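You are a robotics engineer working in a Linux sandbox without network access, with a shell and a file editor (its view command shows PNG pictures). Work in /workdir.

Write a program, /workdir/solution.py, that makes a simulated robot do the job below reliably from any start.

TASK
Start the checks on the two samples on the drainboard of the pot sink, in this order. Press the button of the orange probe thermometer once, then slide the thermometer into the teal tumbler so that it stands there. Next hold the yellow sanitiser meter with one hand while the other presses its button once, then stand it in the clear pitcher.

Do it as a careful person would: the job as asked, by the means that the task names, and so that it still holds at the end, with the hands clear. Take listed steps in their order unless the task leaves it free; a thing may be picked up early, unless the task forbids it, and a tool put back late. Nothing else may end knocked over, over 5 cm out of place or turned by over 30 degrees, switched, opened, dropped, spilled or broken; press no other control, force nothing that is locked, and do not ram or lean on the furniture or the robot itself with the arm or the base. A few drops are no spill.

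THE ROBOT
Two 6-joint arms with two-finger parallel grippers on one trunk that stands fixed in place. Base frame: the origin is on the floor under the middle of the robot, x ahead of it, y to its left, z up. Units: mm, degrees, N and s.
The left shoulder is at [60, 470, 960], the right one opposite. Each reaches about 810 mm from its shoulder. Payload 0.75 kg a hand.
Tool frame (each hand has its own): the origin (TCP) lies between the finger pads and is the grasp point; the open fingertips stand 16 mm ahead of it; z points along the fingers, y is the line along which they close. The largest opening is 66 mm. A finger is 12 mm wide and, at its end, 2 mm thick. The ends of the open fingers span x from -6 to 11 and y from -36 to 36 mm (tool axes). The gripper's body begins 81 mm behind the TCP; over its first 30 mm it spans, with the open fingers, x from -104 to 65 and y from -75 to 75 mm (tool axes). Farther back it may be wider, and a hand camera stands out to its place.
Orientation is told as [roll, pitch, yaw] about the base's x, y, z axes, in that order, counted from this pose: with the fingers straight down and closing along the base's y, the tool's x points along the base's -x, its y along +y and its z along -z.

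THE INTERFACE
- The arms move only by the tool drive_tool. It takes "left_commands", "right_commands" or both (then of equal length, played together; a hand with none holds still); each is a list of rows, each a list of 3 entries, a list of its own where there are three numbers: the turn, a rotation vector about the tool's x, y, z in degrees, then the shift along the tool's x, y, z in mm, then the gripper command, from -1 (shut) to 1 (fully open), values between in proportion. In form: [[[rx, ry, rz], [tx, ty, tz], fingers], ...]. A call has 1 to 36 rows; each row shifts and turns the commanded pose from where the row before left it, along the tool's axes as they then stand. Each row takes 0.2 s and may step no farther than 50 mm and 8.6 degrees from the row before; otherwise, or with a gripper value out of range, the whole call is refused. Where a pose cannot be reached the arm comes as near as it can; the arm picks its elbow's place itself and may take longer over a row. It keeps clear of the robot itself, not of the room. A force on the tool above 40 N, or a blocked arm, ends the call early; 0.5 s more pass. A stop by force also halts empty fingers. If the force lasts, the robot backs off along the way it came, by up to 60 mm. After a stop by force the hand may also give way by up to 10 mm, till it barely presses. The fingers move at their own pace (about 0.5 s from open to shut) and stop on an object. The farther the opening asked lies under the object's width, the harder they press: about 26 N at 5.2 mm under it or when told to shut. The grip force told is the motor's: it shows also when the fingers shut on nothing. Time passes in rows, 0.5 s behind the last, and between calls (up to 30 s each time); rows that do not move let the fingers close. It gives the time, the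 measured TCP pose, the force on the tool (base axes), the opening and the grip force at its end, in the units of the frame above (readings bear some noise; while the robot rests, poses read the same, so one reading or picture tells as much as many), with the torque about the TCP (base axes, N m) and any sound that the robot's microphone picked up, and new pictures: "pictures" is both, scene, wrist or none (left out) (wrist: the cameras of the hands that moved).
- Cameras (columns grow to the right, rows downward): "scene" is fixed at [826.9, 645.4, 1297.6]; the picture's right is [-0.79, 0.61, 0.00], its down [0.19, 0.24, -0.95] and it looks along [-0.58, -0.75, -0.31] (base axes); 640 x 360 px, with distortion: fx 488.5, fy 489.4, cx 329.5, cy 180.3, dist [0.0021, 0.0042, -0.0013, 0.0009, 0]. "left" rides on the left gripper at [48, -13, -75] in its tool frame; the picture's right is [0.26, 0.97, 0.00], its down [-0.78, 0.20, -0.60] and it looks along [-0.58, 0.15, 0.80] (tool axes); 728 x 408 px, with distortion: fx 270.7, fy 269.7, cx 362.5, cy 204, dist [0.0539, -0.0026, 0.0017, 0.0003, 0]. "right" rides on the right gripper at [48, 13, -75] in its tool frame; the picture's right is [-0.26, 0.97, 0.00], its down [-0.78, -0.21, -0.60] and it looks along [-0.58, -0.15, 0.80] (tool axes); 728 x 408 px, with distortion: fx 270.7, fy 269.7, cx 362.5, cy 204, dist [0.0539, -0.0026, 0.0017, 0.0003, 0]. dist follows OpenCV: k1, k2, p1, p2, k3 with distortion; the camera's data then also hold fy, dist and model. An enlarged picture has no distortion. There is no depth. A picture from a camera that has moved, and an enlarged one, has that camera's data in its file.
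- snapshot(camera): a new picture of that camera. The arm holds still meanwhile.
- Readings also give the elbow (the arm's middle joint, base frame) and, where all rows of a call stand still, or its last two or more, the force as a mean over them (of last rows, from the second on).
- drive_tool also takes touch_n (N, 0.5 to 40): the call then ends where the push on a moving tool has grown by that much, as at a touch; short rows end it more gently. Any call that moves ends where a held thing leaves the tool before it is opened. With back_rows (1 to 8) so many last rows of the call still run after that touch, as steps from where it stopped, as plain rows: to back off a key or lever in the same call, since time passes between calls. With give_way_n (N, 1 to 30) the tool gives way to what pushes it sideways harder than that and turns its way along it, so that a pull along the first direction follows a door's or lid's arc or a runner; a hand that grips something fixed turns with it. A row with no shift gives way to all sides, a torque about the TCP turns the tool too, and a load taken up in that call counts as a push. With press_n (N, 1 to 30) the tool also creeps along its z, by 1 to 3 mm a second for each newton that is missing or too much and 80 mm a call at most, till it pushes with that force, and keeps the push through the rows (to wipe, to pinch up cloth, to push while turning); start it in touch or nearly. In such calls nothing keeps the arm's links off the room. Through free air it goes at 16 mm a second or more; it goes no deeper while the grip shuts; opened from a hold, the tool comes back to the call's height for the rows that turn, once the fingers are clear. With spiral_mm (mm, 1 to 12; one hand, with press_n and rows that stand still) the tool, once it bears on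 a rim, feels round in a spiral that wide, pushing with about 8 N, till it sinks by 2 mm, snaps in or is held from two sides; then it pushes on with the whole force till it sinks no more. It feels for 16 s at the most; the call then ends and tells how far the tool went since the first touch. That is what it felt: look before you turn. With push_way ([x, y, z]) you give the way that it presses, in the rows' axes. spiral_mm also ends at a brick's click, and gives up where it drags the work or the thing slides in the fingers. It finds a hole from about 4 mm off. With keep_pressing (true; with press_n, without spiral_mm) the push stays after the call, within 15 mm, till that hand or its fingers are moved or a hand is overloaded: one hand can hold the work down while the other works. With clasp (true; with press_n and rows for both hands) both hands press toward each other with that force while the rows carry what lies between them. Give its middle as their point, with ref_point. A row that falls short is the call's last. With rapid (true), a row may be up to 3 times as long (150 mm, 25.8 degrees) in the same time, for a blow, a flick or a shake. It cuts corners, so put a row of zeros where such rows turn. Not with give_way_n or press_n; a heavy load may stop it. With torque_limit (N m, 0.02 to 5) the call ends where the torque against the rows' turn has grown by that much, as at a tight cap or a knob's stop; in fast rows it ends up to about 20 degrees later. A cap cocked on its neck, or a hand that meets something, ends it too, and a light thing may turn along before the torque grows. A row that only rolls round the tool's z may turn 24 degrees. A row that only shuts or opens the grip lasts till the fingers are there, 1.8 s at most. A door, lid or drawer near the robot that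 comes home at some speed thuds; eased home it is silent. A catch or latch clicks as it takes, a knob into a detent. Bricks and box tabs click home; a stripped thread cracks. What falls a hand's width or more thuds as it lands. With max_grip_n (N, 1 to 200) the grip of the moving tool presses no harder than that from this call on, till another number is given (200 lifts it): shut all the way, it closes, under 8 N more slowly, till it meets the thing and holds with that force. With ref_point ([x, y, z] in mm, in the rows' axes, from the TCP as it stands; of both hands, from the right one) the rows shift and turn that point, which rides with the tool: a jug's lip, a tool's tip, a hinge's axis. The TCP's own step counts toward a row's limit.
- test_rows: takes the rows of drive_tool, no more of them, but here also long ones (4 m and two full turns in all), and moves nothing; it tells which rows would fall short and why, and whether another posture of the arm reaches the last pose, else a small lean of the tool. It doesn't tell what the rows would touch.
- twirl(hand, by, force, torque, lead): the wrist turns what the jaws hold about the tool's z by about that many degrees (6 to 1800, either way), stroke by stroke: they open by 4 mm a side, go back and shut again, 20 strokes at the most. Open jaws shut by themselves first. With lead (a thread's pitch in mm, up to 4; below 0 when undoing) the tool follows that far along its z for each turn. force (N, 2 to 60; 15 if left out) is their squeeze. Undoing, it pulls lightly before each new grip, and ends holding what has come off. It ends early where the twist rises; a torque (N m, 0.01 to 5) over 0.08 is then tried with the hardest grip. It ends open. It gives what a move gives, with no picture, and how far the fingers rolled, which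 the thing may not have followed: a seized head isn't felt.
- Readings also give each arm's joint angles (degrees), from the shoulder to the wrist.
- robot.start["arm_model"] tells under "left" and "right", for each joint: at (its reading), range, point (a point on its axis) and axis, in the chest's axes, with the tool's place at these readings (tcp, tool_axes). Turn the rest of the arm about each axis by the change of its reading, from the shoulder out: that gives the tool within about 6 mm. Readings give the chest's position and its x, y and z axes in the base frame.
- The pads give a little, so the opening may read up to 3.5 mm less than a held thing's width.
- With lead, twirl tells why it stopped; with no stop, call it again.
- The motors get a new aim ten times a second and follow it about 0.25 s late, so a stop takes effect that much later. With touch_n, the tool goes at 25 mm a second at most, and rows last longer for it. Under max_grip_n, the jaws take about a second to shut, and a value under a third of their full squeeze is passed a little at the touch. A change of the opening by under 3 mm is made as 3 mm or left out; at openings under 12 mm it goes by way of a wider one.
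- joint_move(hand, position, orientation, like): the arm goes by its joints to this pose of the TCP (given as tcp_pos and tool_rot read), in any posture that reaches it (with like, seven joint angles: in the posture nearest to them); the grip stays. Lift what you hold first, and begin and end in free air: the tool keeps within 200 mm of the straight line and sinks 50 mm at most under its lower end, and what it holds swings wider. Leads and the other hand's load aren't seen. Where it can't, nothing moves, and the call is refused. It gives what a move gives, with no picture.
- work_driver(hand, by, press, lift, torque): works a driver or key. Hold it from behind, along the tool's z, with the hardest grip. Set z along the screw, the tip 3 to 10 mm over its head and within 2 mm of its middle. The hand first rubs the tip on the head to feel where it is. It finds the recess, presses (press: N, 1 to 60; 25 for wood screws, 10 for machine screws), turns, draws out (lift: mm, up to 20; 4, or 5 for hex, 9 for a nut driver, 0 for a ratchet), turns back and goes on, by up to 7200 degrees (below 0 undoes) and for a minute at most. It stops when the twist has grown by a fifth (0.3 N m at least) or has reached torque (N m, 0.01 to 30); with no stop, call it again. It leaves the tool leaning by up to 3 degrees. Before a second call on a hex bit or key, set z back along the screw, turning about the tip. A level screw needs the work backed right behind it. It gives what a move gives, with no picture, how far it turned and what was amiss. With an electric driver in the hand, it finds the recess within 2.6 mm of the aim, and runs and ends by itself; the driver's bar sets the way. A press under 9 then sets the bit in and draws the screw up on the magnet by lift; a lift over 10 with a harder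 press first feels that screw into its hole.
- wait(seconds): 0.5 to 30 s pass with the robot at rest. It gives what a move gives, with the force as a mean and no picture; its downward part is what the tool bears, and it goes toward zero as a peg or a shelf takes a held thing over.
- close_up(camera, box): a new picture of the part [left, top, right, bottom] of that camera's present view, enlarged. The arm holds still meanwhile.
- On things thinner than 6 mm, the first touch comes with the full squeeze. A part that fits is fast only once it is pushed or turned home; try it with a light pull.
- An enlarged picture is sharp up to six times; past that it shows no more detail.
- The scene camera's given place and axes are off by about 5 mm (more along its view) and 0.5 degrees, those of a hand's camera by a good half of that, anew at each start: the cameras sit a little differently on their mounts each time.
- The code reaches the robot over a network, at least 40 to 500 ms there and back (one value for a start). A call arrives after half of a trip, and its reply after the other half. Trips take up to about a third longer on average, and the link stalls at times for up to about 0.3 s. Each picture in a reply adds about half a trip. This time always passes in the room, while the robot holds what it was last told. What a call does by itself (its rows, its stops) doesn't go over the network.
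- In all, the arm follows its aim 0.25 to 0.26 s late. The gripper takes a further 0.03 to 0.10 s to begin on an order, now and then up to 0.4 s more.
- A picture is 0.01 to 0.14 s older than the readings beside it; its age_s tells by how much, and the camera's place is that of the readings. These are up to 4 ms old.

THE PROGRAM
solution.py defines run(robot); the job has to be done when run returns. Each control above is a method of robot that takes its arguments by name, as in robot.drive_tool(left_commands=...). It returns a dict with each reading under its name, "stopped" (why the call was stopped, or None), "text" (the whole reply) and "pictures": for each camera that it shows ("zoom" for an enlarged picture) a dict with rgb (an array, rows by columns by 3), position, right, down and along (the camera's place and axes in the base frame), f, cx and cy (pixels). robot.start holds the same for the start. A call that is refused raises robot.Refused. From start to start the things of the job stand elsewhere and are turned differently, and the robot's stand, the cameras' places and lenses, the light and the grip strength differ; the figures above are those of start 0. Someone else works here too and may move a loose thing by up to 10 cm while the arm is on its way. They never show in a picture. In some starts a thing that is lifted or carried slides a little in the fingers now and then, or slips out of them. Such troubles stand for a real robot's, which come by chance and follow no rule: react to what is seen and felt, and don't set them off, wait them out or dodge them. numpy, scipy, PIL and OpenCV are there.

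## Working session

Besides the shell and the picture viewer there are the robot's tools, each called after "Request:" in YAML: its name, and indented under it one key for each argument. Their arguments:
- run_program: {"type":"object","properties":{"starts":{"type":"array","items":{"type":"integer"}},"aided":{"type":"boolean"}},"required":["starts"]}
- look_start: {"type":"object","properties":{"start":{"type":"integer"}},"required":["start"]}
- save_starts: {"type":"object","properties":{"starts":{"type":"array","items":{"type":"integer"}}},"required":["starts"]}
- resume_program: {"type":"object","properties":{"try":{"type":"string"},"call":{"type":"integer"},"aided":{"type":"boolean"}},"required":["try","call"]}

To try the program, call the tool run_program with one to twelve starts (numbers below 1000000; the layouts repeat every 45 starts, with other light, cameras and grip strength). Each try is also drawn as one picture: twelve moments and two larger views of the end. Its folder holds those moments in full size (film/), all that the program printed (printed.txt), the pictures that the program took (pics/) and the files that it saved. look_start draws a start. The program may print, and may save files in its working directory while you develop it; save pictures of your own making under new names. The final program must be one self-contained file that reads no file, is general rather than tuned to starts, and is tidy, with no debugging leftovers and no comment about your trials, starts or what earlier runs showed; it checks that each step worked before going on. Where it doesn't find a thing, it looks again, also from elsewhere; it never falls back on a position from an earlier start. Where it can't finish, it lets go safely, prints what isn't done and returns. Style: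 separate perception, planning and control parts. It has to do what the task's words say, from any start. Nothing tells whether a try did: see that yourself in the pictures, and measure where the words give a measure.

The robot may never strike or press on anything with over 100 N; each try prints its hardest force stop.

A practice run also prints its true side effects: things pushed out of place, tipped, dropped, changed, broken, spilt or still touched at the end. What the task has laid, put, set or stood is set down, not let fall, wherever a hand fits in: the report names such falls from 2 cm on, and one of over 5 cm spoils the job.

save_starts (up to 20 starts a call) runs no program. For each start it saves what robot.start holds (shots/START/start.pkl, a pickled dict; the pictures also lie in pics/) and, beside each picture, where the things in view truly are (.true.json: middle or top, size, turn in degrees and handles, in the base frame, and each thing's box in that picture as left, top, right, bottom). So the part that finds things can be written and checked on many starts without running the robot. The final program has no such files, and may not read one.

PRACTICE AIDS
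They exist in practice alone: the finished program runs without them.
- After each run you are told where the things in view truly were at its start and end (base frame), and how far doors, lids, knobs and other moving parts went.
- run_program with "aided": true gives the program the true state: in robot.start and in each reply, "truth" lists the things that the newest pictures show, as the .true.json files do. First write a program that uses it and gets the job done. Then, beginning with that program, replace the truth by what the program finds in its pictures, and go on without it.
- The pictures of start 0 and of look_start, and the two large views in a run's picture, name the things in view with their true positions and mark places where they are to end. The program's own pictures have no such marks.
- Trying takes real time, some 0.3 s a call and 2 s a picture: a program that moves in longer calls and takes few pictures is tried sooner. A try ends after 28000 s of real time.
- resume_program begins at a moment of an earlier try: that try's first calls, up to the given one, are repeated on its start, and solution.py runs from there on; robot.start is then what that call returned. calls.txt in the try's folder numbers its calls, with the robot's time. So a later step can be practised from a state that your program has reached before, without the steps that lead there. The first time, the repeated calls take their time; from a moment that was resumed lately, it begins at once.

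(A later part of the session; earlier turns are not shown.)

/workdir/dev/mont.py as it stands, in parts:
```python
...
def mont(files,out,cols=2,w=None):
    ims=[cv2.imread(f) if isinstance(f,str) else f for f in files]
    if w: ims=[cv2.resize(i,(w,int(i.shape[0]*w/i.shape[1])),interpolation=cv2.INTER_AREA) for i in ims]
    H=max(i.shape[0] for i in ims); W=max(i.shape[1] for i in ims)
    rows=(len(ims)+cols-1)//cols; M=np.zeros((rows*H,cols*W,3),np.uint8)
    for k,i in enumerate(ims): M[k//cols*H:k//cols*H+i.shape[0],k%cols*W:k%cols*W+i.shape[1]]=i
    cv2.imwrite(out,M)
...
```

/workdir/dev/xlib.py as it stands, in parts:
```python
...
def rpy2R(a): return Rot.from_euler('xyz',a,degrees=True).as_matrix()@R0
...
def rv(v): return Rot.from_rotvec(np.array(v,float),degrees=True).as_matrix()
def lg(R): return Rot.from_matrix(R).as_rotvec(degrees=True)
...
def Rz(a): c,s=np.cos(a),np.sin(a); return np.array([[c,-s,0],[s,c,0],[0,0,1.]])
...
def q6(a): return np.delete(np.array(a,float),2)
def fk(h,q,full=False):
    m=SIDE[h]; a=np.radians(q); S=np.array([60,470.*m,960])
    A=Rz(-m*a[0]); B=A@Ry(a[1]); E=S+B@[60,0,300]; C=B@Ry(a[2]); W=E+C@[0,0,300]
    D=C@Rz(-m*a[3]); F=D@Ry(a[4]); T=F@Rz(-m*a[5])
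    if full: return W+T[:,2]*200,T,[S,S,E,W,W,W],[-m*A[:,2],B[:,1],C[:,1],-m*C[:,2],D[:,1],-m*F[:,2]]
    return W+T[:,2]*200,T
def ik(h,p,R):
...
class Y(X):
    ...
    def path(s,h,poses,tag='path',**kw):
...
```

View /workdir/dev/m.png

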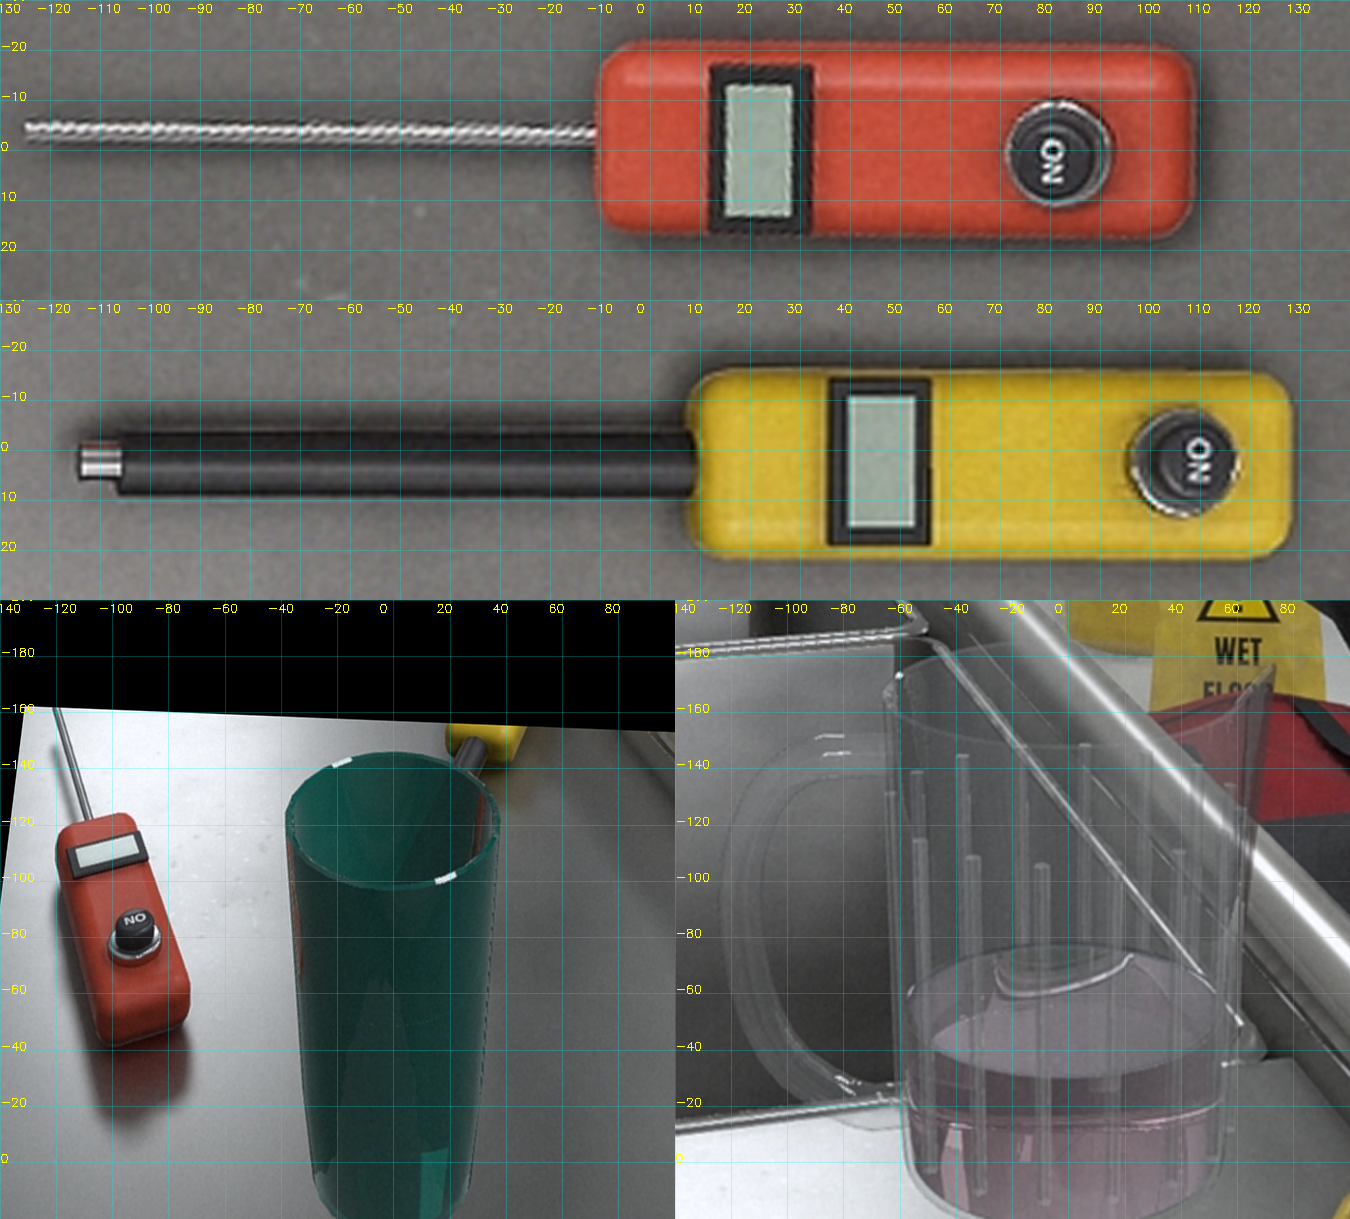

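```bash
cd /workdir; cat > dev/v1.py <<'E'
import sys; sys.path.insert(0,'dev')
from xlib import *; import cv2; from mont import mont
from scipy.optimize import least_squares
np.set_printoptions(precision=1,suppress=True,linewidth=200)
class Cam:
    def __init__(s,c):
        s.rgb=c['rgb']; s.p=np.array(c['position'],float); U,_,V=np.linalg.svd(np.c_[c['right'],c['down'],c['along']]); s.R=U@V
        s.f=np.array([c['f'],c.get('fy',c['f'])]); s.c=np.array([c['cx'],c['cy']]); s.k=np.array(c.get('dist',np.zeros(5)))
    def px(s,P):
        d=(P-s.p)@s.R; n=d[...,:2]/np.maximum(d[...,2:],1); x,y=n[...,0],n[...,1]; r=np.minimum(x*x+y*y,4); k1,k2,p1,p2,k3=s.k
        g=1+k1*r+k2*r*r
        return np.stack([x*g+2*p1*x*y+p2*(r+2*x*x),y*g+p1*(r+2*y*y)+2*p2*x*y],-1)*s.f+s.c
def shapes(D):
    a,b=np.meshgrid(np.radians(np.arange(0,91,15)),np.radians(np.arange(0,91,15))); o=np.c_[(np.cos(a)*np.cos(b)).ravel(),(np.sin(a)*np.cos(b)).ravel(),np.sin(b).ravel()]
    r=D['r']; S=np.array([[i,j,k] for i in(-1,1) for j in(-1,1) for k in(-1,1)])
    body=((np.array([D['L'],D['W'],D['H']])-r+o*r)[None]*S[:,None]).reshape(-1,3)
    t=np.radians(np.arange(0,360,15)); ring=lambda r,z:np.c_[D['kx']+r*np.cos(t),r*np.sin(t),z+0*t]
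    bez=np.r_[ring(D['br'],11),ring(D['br'],D['bz'])]
    key=np.r_[ring(D['kr'],12),ring(D['kr'],D['kz']-1.5),ring(D['kr']-1.5,D['kz'])]
    disp=np.array([[D['dx']+i*D['dl'],j*D['dw'],z] for i in(-1,1) for j in(-1,1) for z in(10.5,D['dz'])])
    return [body,bez,key,disp]
D0=dict(r=6.5,L=60,W=19,H=11,kx=35,br=11,bz=13,kr=7.7,kz=24,dx=-25,dl=10.5,dw=17,dz=12.5)
def chroma(rgb,kind):
    f=rgb.astype('f'); f=f/np.median(f.reshape(-1,3)/(f.reshape(-1,3).mean(1,keepdims=True)+1),0)
    return cv2.GaussianBlur(f[...,0]-f[...,1] if kind=='t' else np.minimum(f[...,0],f[...,1]*1.15)-f[...,2],(0,0),.8)
def samp(im,u): return cv2.remap(im,u[...,0].astype('f'),u[...,1].astype('f'),1,borderMode=cv2.BORDER_REPLICATE)
def contour(cam,R,p,D):
    Sh=shapes(D); U=[cam.px(s@R.T+p).astype('f') for s in Sh]; I=[cv2.convexHull(u,returnPoints=False).ravel() for u in U]; out=[]
    for k,(s,u,i) in enumerate(zip(Sh,U,I)):
        j=np.roll(i,-1); L=np.linalg.norm(u[j]-u[i],axis=1); c=np.r_[0,np.cumsum(L)]; t=np.linspace(0,c[-1],[120,30,24,40][k],endpoint=False)
        e=np.searchsorted(c,t,side='right')-1; w=(t-c[e])/L[e]; d=(u[j]-u[i])[e]/L[e,None]; n=np.c_[d[:,1],-d[:,0]]
        for a in range(len(t)):
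            q=u[i[e[a]]]*(1-w[a])+u[j[e[a]]]*w[a]; ins=[cv2.pointPolygonTest(U[m][I[m]],(float(q[0]),float(q[1])),True) for m in range(4)]
            if any(ins[m]>-1.5 for m in(1,2,3) if m!=k) or (k and ins[0]<3): continue
            out.append((k,i[e[a]],j[e[a]],w[a],*(n[a]*(1 if k==0 else -1))))
    return np.array(out)
def pts(C,D):
    Sh=shapes(D); off=np.r_[0,np.cumsum([len(s) for s in Sh])]; A=np.vstack(Sh); o=off[C[:,0].astype(int)]
    return A[o+C[:,1].astype(int)]*(1-C[:,3:4])+A[o+C[:,2].astype(int)]*C[:,3:4]
def match(cam,ch,R,p,D,rad):
    C=contour(cam,R,p,D); u=cam.px(pts(C,D)@R.T+p); n=C[:,4:6]; t=np.arange(-rad,rad+.1,.5)
    v=samp(ch,u[:,None]+t[None,:,None]*n[:,None]); g=v[:,:-4]-v[:,4:]; k=np.clip((g*(1-.3*(t[2:-2]/rad)**2)).argmax(1),1,g.shape[1]-2); a=np.arange(len(k))
    s=t[k+2]+.25*np.clip((g[a,k-1]-g[a,k+1])/(g[a,k-1]-2*g[a,k]+g[a,k+1]-1e-6),-2,2); ok=(g[a,k]>12)&(u>2).all(1)&(u<np.array(ch.shape[::-1])-3).all(1)
    return C[ok],(u+s[:,None]*n)[ok]
def fit(cam,kind,R,p,D):
    ch=chroma(cam.rgb,kind); m=ch>.5*np.percentile(ch,99.7); nl,lab,st,cen=cv2.connectedComponentsWithStats(m.astype('u1')); c=cen[1+st[1:,4].argmax()]
    z=(p-cam.p)@cam.R[:,2]; p=p+cam.R[:,:2]@((c-cam.px(p))/cam.f*z); s=cam.f[0]/z
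    for rad in (8,6,4,3,2,1.5,1.5):
        C,u=match(cam,ch,R,p,D,max(3,round(rad*s))); P=pts(C,D)
        f=lambda x:np.r_[((cam.px(P@(rv(x[3:])@R).T+p+x[:3])-u)*C[:,4:6]).sum(1),x/10]
        r=least_squares(f,np.zeros(6),loss='cauchy',f_scale=max(.5,rad*s/5)); p=p+r.x[:3]; R=rv(r.x[3:])@R
    return R,p,C,u,r.fun
def draw(cam,R,p,D,u=None):
    im=np.ascontiguousarray(cam.rgb[...,::-1])
    for s in shapes(D): cv2.polylines(im,[(cv2.convexHull(cam.px(s@R.T+p).astype('f'))*16).astype('i')],True,(255,255,0),1,cv2.LINE_AA,4)
    return im
def true_inst(t,k):
    c=np.array(t['centre']); d=np.array(k['centre'])-c; y=np.arctan2(d[1],d[0]); R=Rz(y)
    return R,c+R[:,0]*(57.5 if 'therm' in t['name'] else 61.5)
if __name__=='__main__':
    log=pickle.load(open('runs/007_start10/log.pkl','rb')); T={t['name']:t for t in log[0][1]['truth']}
    TR={'t':true_inst(T['probe thermometer'],T['probe thermometer on key']),'m':true_inst(T['sanitiser meter'],T['sanitiser meter on key'])}
    V=[]
    for i in (9,12,15,18,25,40,57,58):
        tag,o=log[i]; kind='m' if tag[0]=='m' or 'sani' in tag else 't'; V.append([Cam(o['pictures']['zoom']),kind,*TR[kind]])
    D=dict(D0); names=[k for k in D if k!='L']
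    for it in range(3):
        M=[]
        for v in V: R,p,C,u,res=fit(*v,D); v[2:]=R,p; M.append((C,u))
        def f(x):
            d=dict(D); d.update(zip(names,x)); y=x[len(names):].reshape(-1,6)
            return np.concatenate([((v[0].px(pts(C,d)@(rv(a[3:])@v[2]).T+v[3]+a[:3])-u)*C[:,4:6]).sum(1) for v,(C,u),a in zip(V,M,y)])
        r=least_squares(f,np.r_[[D[k] for k in names],np.zeros(6*len(V))],loss='cauchy',f_scale=.7); D.update(zip(names,r.x)); print({k:round(float(v),1) for k,v in D.items()},np.median(abs(r.fun)))
    pickle.dump(D,open('dev/D.pkl','wb'))
    mont([draw(v[0],*fit(*v,D)[:2],D) for v in V[2:6]],'dev/m.png')
E
python3 dev/v1.py
```

```text
{'r': 7.7, 'L': 60.0, 'W': 18.9, 'H': 10.7, 'kx': 35.1, 'br': 10.4, 'bz': 14.9, 'kr': 7.8, 'kz': 22.8, 'dx': -25.1, 'dl': 10.2, 'dw': 17.0, 'dz': 12.5} 0.20127525003244895
{'r': 7.9, 'L': 60.0, 'W': 18.9, 'H': 10.2, 'kx': 35.4, 'br': 10.4, 'bz': 14.9, 'kr': 7.7, 'kz': 22.2, 'dx': -24.8, 'dl': 10.3, 'dw': 16.9, 'dz': 12.0} 0.22639349204551282
{'r': 7.9, 'L': 60.0, 'W': 18.9, 'H': 10.2, 'kx': 35.5, 'br': 10.4, 'bz': 14.8, 'kr': 7.7, 'kz': 22.1, 'dx': -24.8, 'dl': 10.3, 'dw': 16.9, 'dz': 11.8} 0.223024094561471
```

View /workdir/dev/m.png

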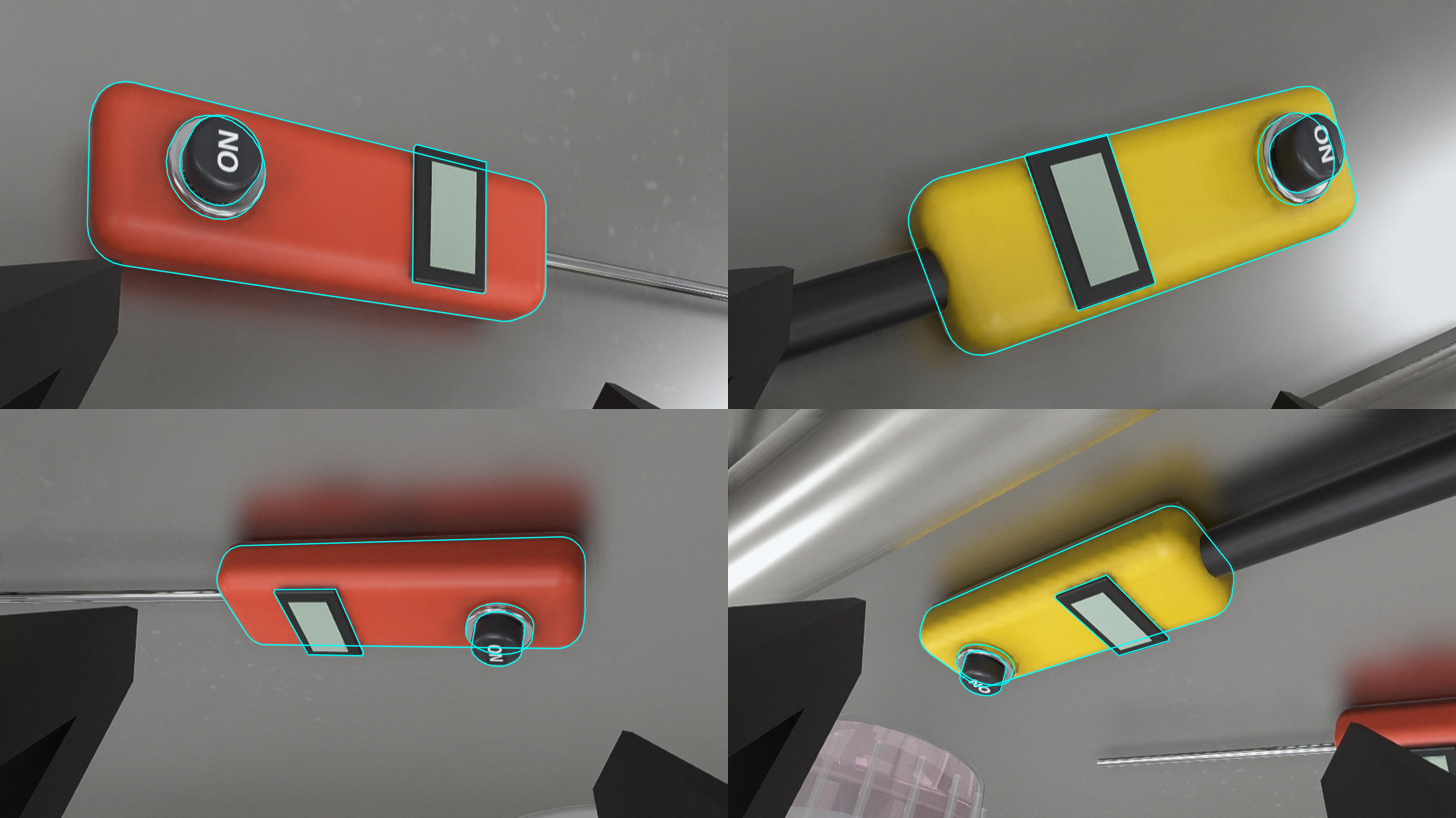

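```bash
cd /workdir; cat > dev/t7.py <<'E'
import sys; sys.path.insert(0,'dev')
from v1 import *
D=dict(r=7.9,L=60,W=18.9,H=10.7,kx=35.2,br=10.4,bz=15.2,kr=7.7,kz=22.7,dx=-24.9,dl=10.3,dw=16.9,dz=12.4)
for run in sys.argv[1:]:
  log=pickle.load(open(f'runs/{run}/log.pkl','rb')); T={t['name']:t for t in log[0][1]['truth']}
  TR={'t':true_inst(T['probe thermometer'],T['probe thermometer on key']),'m':true_inst(T['sanitiser meter'],T['sanitiser meter on key'])}
  last={}
  for i,(tag,o) in enumerate(log):
    last.update(o)
    for n,c in o.get('pictures',{}).items():
        if i==0 or n=='scene' or tag.startswith('z_') or tag[:2] in('tu','pi'): continue
        if n!='zoom': h=n
        kind='m' if tag[0]=='m' else 't'; cam=Cam(c)
        try: R,p,C,u,res=fit(cam,kind,*TR[kind],D)
        except Exception as e: print('fail'); continue
        tp=np.array(last[h+'_tcp_pos']); tR=rpy2R(last[h+'_tool_rot']); Rt,pt=TR[kind]
        dR=Rt@R.T; dp=pt+dR@(tp-p)-tp; q=q6(last[h+'_joint angles']); _,_,_,ax=fk(h,q,True)
        print(i,tag,n,len(C),round(np.median(abs(res)),2),'dp',dp,'dR',lg(dR),'tool',tR.T@lg(dR),'j456',np.linalg.solve(np.array(ax[3:]).T,lg(dR)),'q',q.round())
E
python3 dev/t7.py 007_start10 003_start4
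```

```text
8 th left 158 0.16 dp [-3.1 10.   1.5] dR [-2.7  0.5  1.7] tool [-1.   1.1 -2.9] j456 [ 1.1 -1.3  2. ] q [  39.   11.   88.    2.   36. -164.]
9 th_z zoom 158 0.17 dp [-1.8 11.   0.5] dR [-3.1  0.8  1.6] tool [-1.3  1.1 -3.2] j456 [ 1.7 -1.4  1.8] q [  39.   11.   88.    2.   36. -164.]
11 me left 152 0.17 dp [-1.6  9.7  7.8] dR [-1.5  1.5  1.8] tool [-0.4 -0.  -2.8] j456 [ 0.7 -0.   2.2] q [  46.   -4.  109.    4.   32. -166.]
12 me_z zoom 154 0.27 dp [0.7 8.9 5.2] dR [-1.8  2.1  1.7] tool [-0.8 -0.3 -3.2] j456 [1.7 0.1 1.8] q [  46.   -4.  109.    4.   32. -166.]
14 tb left 163 0.11 dp [-0.3 12.5  1.5] dR [-3.   0.5  2.2] tool [-0.8  1.2 -3.4] j456 [ 0.8 -1.4  2.7] q [  38.   15.   93.   -1.   28. -161.]
15 tb_z zoom 168 0.28 dp [ 1.1 12.1  1.1] dR [-3.   1.1  2.2] tool [-0.9  0.7 -3.7] j456 [ 1.3 -1.   2.5] q [  38.   15.   93.   -1.   28. -161.]
17 mb left 155 0.22 dp [ 3.1 10.4  4.3] dR [-1.3  1.9  2.2] tool [-0.2 -0.3 -3.2] j456 [0.5 0.2 2.7] q [  51.   12.  100.   -1.   26. -160.]
18 mb_z zoom 148 0.25 dp [ 3.9 10.1  2.9] dR [-1.6  2.2  2.1] tool [-0.5 -0.3 -3.4] j456 [1.4 0.2 2.2] q [  51.   12.  100.   -1.   26. -160.]
20 tb left 35 0.09 dp [-51.1 -23.8 -19.7] dR [ 12.2 -20.4  18.3] tool [-2.9 29.8  1.5] j456 [-55.4 -12.1  46.6] q [  34.    7.  101.    4.   30. -108.]
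22 tb left 141 0.27 dp [-9.7 12.1 -3.7] dR [-3.  -1.9  3.4] tool [-3.4 -1.2 -3.4] j456 [-3.  -3.4  6.1] q [ 36.   4. 107.   2.  26. -49.]
24 tb left 146 0.19 dp [-8.1  9.1 -1.7] dR [-3.2 -0.2  1.8] tool [ 1.  -2.1 -2.9] j456 [ 1.3 -2.1  2. ] q [39.  9. 92. -2. 46.  2.]
25 tb_z zoom 150 0.48 dp [-10.3   8.   -5.4] dR [-3.3 -1.4  1.8] tool [ 0.3 -3.1 -2.6] j456 [ 0.3 -3.1  2.3] q [39.  9. 92. -2. 46.  2.]
27 tb left 141 0.23 dp [-6.4 10.6 -4.5] dR [-2.8 -0.4  2.8] tool [ 1.1 -1.8 -3.5] j456 [-1.7 -1.9  5. ] q [ 42.   6. 104.  -8.  28.  55.]
29 tb left 149 0.1 dp [-4.3 10.6 -1.4] dR [-2.7  0.7  2. ] tool [ 1.   0.6 -3.3] j456 [ 0.5 -1.1  2.9] q [ 43.   6.  97.  -8.  32. 109.]
31 tb left 160 0.1 dp [-4.6 10.1 -0.2] dR [-3.   0.3  1.8] tool [ 0.   1.6 -3.1] j456 [ 0.9 -1.5  2.3] q [ 39.   8.  92.  -3.  35. 162.]
33 tb left 150 0.12 dp [-0.7 16.  -2.3] dR [-2.6 -0.1  3.2] tool [ 2.1  1.  -3.4] j456 [-23.3  -1.2  26.6] q [ 39.   3. 115. -15.   5. 174.]
36 tb left 142 0.27 dp [-2.8 15.  -5.3] dR [-2.1 -0.2  4.1] tool [ 1.4 -2.7 -3.5] j456 [-6.5  3.  10. ] q [  44.    2.  120. -102.    6. -165.]
39 mb left 137 0.26 dp [-9.6  7.6  6.4] dR [-0.8  1.6  2.7] tool [-0.1  0.4 -3.2] j456 [-0.1  0.4  3.3] q [ 54.   3. 100.  -3.  44.   2.]
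40 mb_z zoom 138 0.29 dp [-6.2  7.9  4.5] dR [-1.3  2.   2.1] tool [ 0.8  0.2 -3.1] j456 [1.2 0.2 2.2] q [ 54.   3. 100.  -3.  44.   2.]
46 mb right 159 0.25 dp [-4.2 11.6 -2.7] dR [-4.  -4.7  1.8] tool [-2.7 -1.2 -5.7] j456 [-5.3  0.2 -1.2] q [ 51.  -0. 101.  -1.  33. 161.]
48 mb right 151 0.16 dp [-10.2  12.5  -7.1] dR [-3.3 -7.5  2.3] tool [-2.2 -4.  -7.1] j456 [-8.7 -1.4  0.4] q [ 56.  -1. 107.  -7.  30. 100.]
50 mb right 148 0.25 dp [-8.4 10.3 -8.3] dR [-3.6 -7.8  1.4] tool [ 6.  -2.1 -5.9] j456 [-8.8 -1.9  0.4] q [ 52.  -0. 102.  -1.  44.   2.]
52 mb right 68 0.09 dp [-9.5 46.7 -5.8] dR [-3.6 -5.7  2.7] tool [ 0.7  2.9 -6.6] j456 [-5.7 -1.3 -1.5] q [  46.   -2.  111.    9.   28. -102.]
54 mb right 162 0.15 dp [-6.9 10.7 -4. ] dR [-4.2 -5.4  1.9] tool [-3.2  1.3 -6.2] j456 [-6.4 -0.4 -0.7] q [  48.   -1.  103.    4.   32. -166.]
9 go left 149 0.12 dp [-9.9  0.7 -6.1] dR [-0.9 -1.   1.2] tool [ 0.8 -1.  -1.2] j456 [-0.1 -1.3  1.2] q [ 46.  40.  15.  -5. 120.  43.]
11 go left 160 0.1 dp [-1.6  1.4 -1.2] dR [-1.5  0.5  1.7] tool [ 1.1  0.5 -2. ] j456 [ 1.3 -0.2  2.2] q [ 36.  48.  22.  -7. 100.  35.]
13 go left 162 0.2 dp [-0.3  1.4 -2. ] dR [-1.7  0.5  2. ] tool [ 1.3  0.5 -2.3] j456 [ 1.3 -0.4  2.3] q [36. 46. 38. -7. 87. 36.]
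14 zoom zoom 35 0.2 dp [ -0.5 -32.3  -3.9] dR [ 0.1 -3.9  3.1] tool [-0.8 -3.9 -3. ] j456 [-2.9 -2.7  3.2] q [36. 46. 38. -7. 87. 36.]
15 go left 160 0.25 dp [-0.5  1.5 -0. ] dR [-1.6  0.6  2. ] tool [ 1.2  0.6 -2.3] j456 [ 1.3 -0.2  2.2] q [36. 44. 42. -7. 84. 36.]
18 rel left 156 0.28 dp [ 0.3  1.4 -0.6] dR [-1.9  0.3  2.1] tool [ 1.4  0.3 -2.5] j456 [ 1.3 -0.6  2.3] q [36. 44. 43. -7. 82. 36.]
21 rel left 156 0.29 dp [ 0.1  1.6 -1.4] dR [-1.9  0.4  2.1] tool [ 1.3  0.4 -2.5] j456 [ 1.4 -0.5  2.3] q [36. 44. 44. -7. 81. 36.]
24 rel left 155 0.28 dp [ 0.2  1.4 -1.2] dR [-1.8  0.5  2.1] tool [ 1.3  0.5 -2.5] j456 [ 1.3 -0.4  2.3] q [36. 44. 45. -7. 80. 37.]
27 rel left 153 0.29 dp [-0.1  1.7 -1.4] dR [-1.9  0.4  2.2] tool [ 1.4  0.4 -2.5] j456 [ 1.3 -0.5  2.3] q [36. 44. 46. -7. 79. 37.]
30 rel left 152 0.25 dp [-0.2  2.  -1.3] dR [-1.9  0.3  2.2] tool [ 1.3  0.3 -2.6] j456 [ 1.3 -0.6  2.4] q [36. 43. 48. -7. 78. 37.]
32 rel left 134 0.14 dp [-1.7  1.7 -2.8] dR [-1.6  0.4  2. ] tool [ 1.   0.4 -2.3] j456 [ 1.1 -0.3  2.3] q [36. 44. 35. -7. 89. 36.]
33 zoom zoom 28 0.14 dp [ 18.3 -17.3 -54.1] dR [ -8.9 -19.4  -5.4] tool [ 10.2 -19.1   3.5] j456 [ -2.9 -21.5  -3.5] q [36. 44. 35. -7. 89. 36.]
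```

```bash
cd /workdir; cat > dev/t8.py <<'E'
import sys; sys.path.insert(0,'dev')
from v1 import *
D=dict(r=7.9,L=60,W=18.9,H=10.7,kx=35.2,br=10.4,bz=15.2,kr=7.7,kz=22.7,dx=-24.9,dl=10.3,dw=16.9,dz=12.4)
run='007_start10'
log=pickle.load(open(f'runs/{run}/log.pkl','rb')); T={t['name']:t for t in log[0][1]['truth']}
TR={'t':true_inst(T['probe thermometer'],T['probe thermometer on key']),'m':true_inst(T['sanitiser meter'],T['sanitiser meter on key'])}
last={}; M={'left':[],'right':[]}
for i,(tag,o) in enumerate(log):
    last.update(o)
    for n,c in o.get('pictures',{}).items():
        if i==0 or n=='scene' or tag.startswith('z_') or tag[:2] in('tu','pi') or i in (20,52): continue
        if n!='zoom': h=n
        kind='m' if tag[0]=='m' else 't'; cam=Cam(c); R,p,C,u,res=fit(cam,kind,*TR[kind],D)
        tp=np.array(last[h+'_tcp_pos']); tR=rpy2R(last[h+'_tool_rot']); q=min(ik(h,tp,tR),key=lambda q:abs(q-q6(last[h+'_joint angles'])).sum())
        M[h].append((i,q,tR.T@(p-tp),tR.T@R,*TR[kind]))
for h in M:
    def f(x):
        o=[]
        for i,q,p,R,Rt,pt in M[h]:
            tp,tR=fk(h,q+x[:6]); o.append(np.r_[(tp+tR@(p+x[6:9])-pt),lg(tR@R@Rt.T)*2])
        return np.r_[np.ravel(o),x[:6]/3,x[6:]/1.5]
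    r=least_squares(f,np.zeros(9)); print(h,r.x)
    for m,e in zip(M[h],r.fun[:-9].reshape(-1,6)): print(m[0],m[1].round(),e[:3],e[3:]/2)
E
python3 dev/t8.py
```

```text
left [-1.7 -2.   2.   4.  -0.4 -1.4  0.5 -0.1  1.8]
8 [  39.   11.   88.    2.   36. -164.] [0.  0.9 1.3] [ 0.1  0.9 -0.3]
9 [  39.   11.   88.    2.   36. -164.] [-0.6  1.   2.3] [ 0.5  0.7 -0.2]
11 [  46.   -4.  109.    3.   32. -166.] [ 0.6 -1.8 -3.8] [-0.9  0.1  0. ]
12 [  46.   -4.  109.    3.   32. -166.] [-0.  -0.  -1.7] [-0.5 -0.5  0.1]
14 [  38.   15.   93.   -1.   28. -161.] [-0.7  0.5  1.7] [ 0.5  0.8 -0.2]
15 [  38.   15.   93.   -1.   28. -161.] [-1.2  0.9  2.7] [ 0.5  0.3 -0.2]
17 [  51.   12.  100.   -1.   26. -160.] [0.  0.5 0.8] [-0.8 -0.1  0. ]
18 [  51.   12.  100.   -1.   26. -160.] [-0.3  1.3  1.9] [-0.4 -0.4  0.1]
22 [ 36.   4. 107.   1.  26. -49.] [ 0.6 -1.7 -0.7] [ 0.4  3.1 -1.3]
24 [39.  8. 92. -2. 45.  2.] [ 0.1  0.2 -0.3] [ 0.5  1.8 -0.5]
25 [39.  8. 92. -2. 45.  2.] [-0.5  1.2  0.8] [ 0.6  3.  -0.6]
27 [ 43.   6. 104.  -9.  28.  55.] [0.6 0.  0.9] [ 0.5  2.  -0.9]
29 [ 43.   6.  97.  -8.  32. 109.] [0.4 0.5 1.1] [ 0.3  1.  -0.4]
31 [ 39.   8.  93.  -3.  35. 162.] [0.  1.1 1.1] [ 0.4  1.2 -0.3]
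33 [ 39.   3. 115. -15.   5. 175.] [-0.6 -0.4  1.8] [ 0.5  1.3 -0.5]
36 [  44.    2.  120. -101.    6. -166.] [-0.8 -1.4 -0.1] [ 0.4  2.  -1.4]
39 [ 54.   3. 100.  -3.  44.   2.] [ 3.6 -3.1 -3.5] [-1.4  0.6 -1.3]
40 [ 54.   3. 100.  -3.  44.   2.] [ 2.4 -1.1 -2. ] [-0.9  0.2 -0.7]
right [ 3.2  0.8  0.1 -9.1 -1.1  3.7 -0.3  0.8  0.7]
46 [ 51.  -1. 101.  -1.  33. 161.] [ 0.5  0.2 -0.3] [ 0.4 -0.6  0.7]
48 [ 56.  -1. 107.  -7.  30. 100.] [-1.4  1.5  1.8] [0.3 2.  1. ]
50 [ 53.  -0. 102.  -1.  44.   2.] [ 2.  -2.   1.1] [-0.2  2.1  0.7]
54 [  48.   -1.  103.    4.   33. -165.] [-0.  -0.4 -2. ] [0.2 0.5 0.7]
```

```bash
cd /workdir; cat > dev/t9.py <<'E'
import sys; sys.path.insert(0,'dev')
from v1 import *
def wb(rgb):
    f=cv2.GaussianBlur(rgb.astype('f'),(0,0),1.2); s=f[::4,::4].reshape(-1,3); m=s.mean(1,keepdims=True); n=s/(m+1e-3)
    ok=(m[:,0]>60)&(s.max(1)<245); g=np.median(n[ok],0); ok&=abs(n-g).max(1)<.08
    return f/np.median(n[ok],0)
ims=[]
for s in range(35):
    d=pickle.load(open(f'shots/{s}/start.pkl','rb'))
    for c in ('scene',):
        T={t['name']:t for t in json.load(open(f'shots/{s}/pics/000_{c}.true.json'))['things']} if (json:=__import__('json')) else 0
        if 'pitcher' not in T: continue
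        cam=Cam(d['pictures'][c]); f=wb(cam.rgb); u=cam.px(np.array(T['pitcher']['centre'])-[0,0,40]).astype(int)
        pk=((f[...,0]+f[...,2])/2-f[...,1])/(f[...,1]+20)
        a=cv2.getRectSubPix(cam.rgb[...,::-1].copy(),(130,130),(float(u[0]),float(u[1]))); b=cv2.getRectSubPix(np.clip(pk*1500+50,0,255).astype('u1'),(130,130),(float(u[0]),float(u[1])))
        ims.append(np.hstack([a,cv2.cvtColor(b,cv2.COLOR_GRAY2BGR)]))
mont(ims,'dev/m.png',6)
E
python3 dev/t9.py
```

```text
(no output)
```

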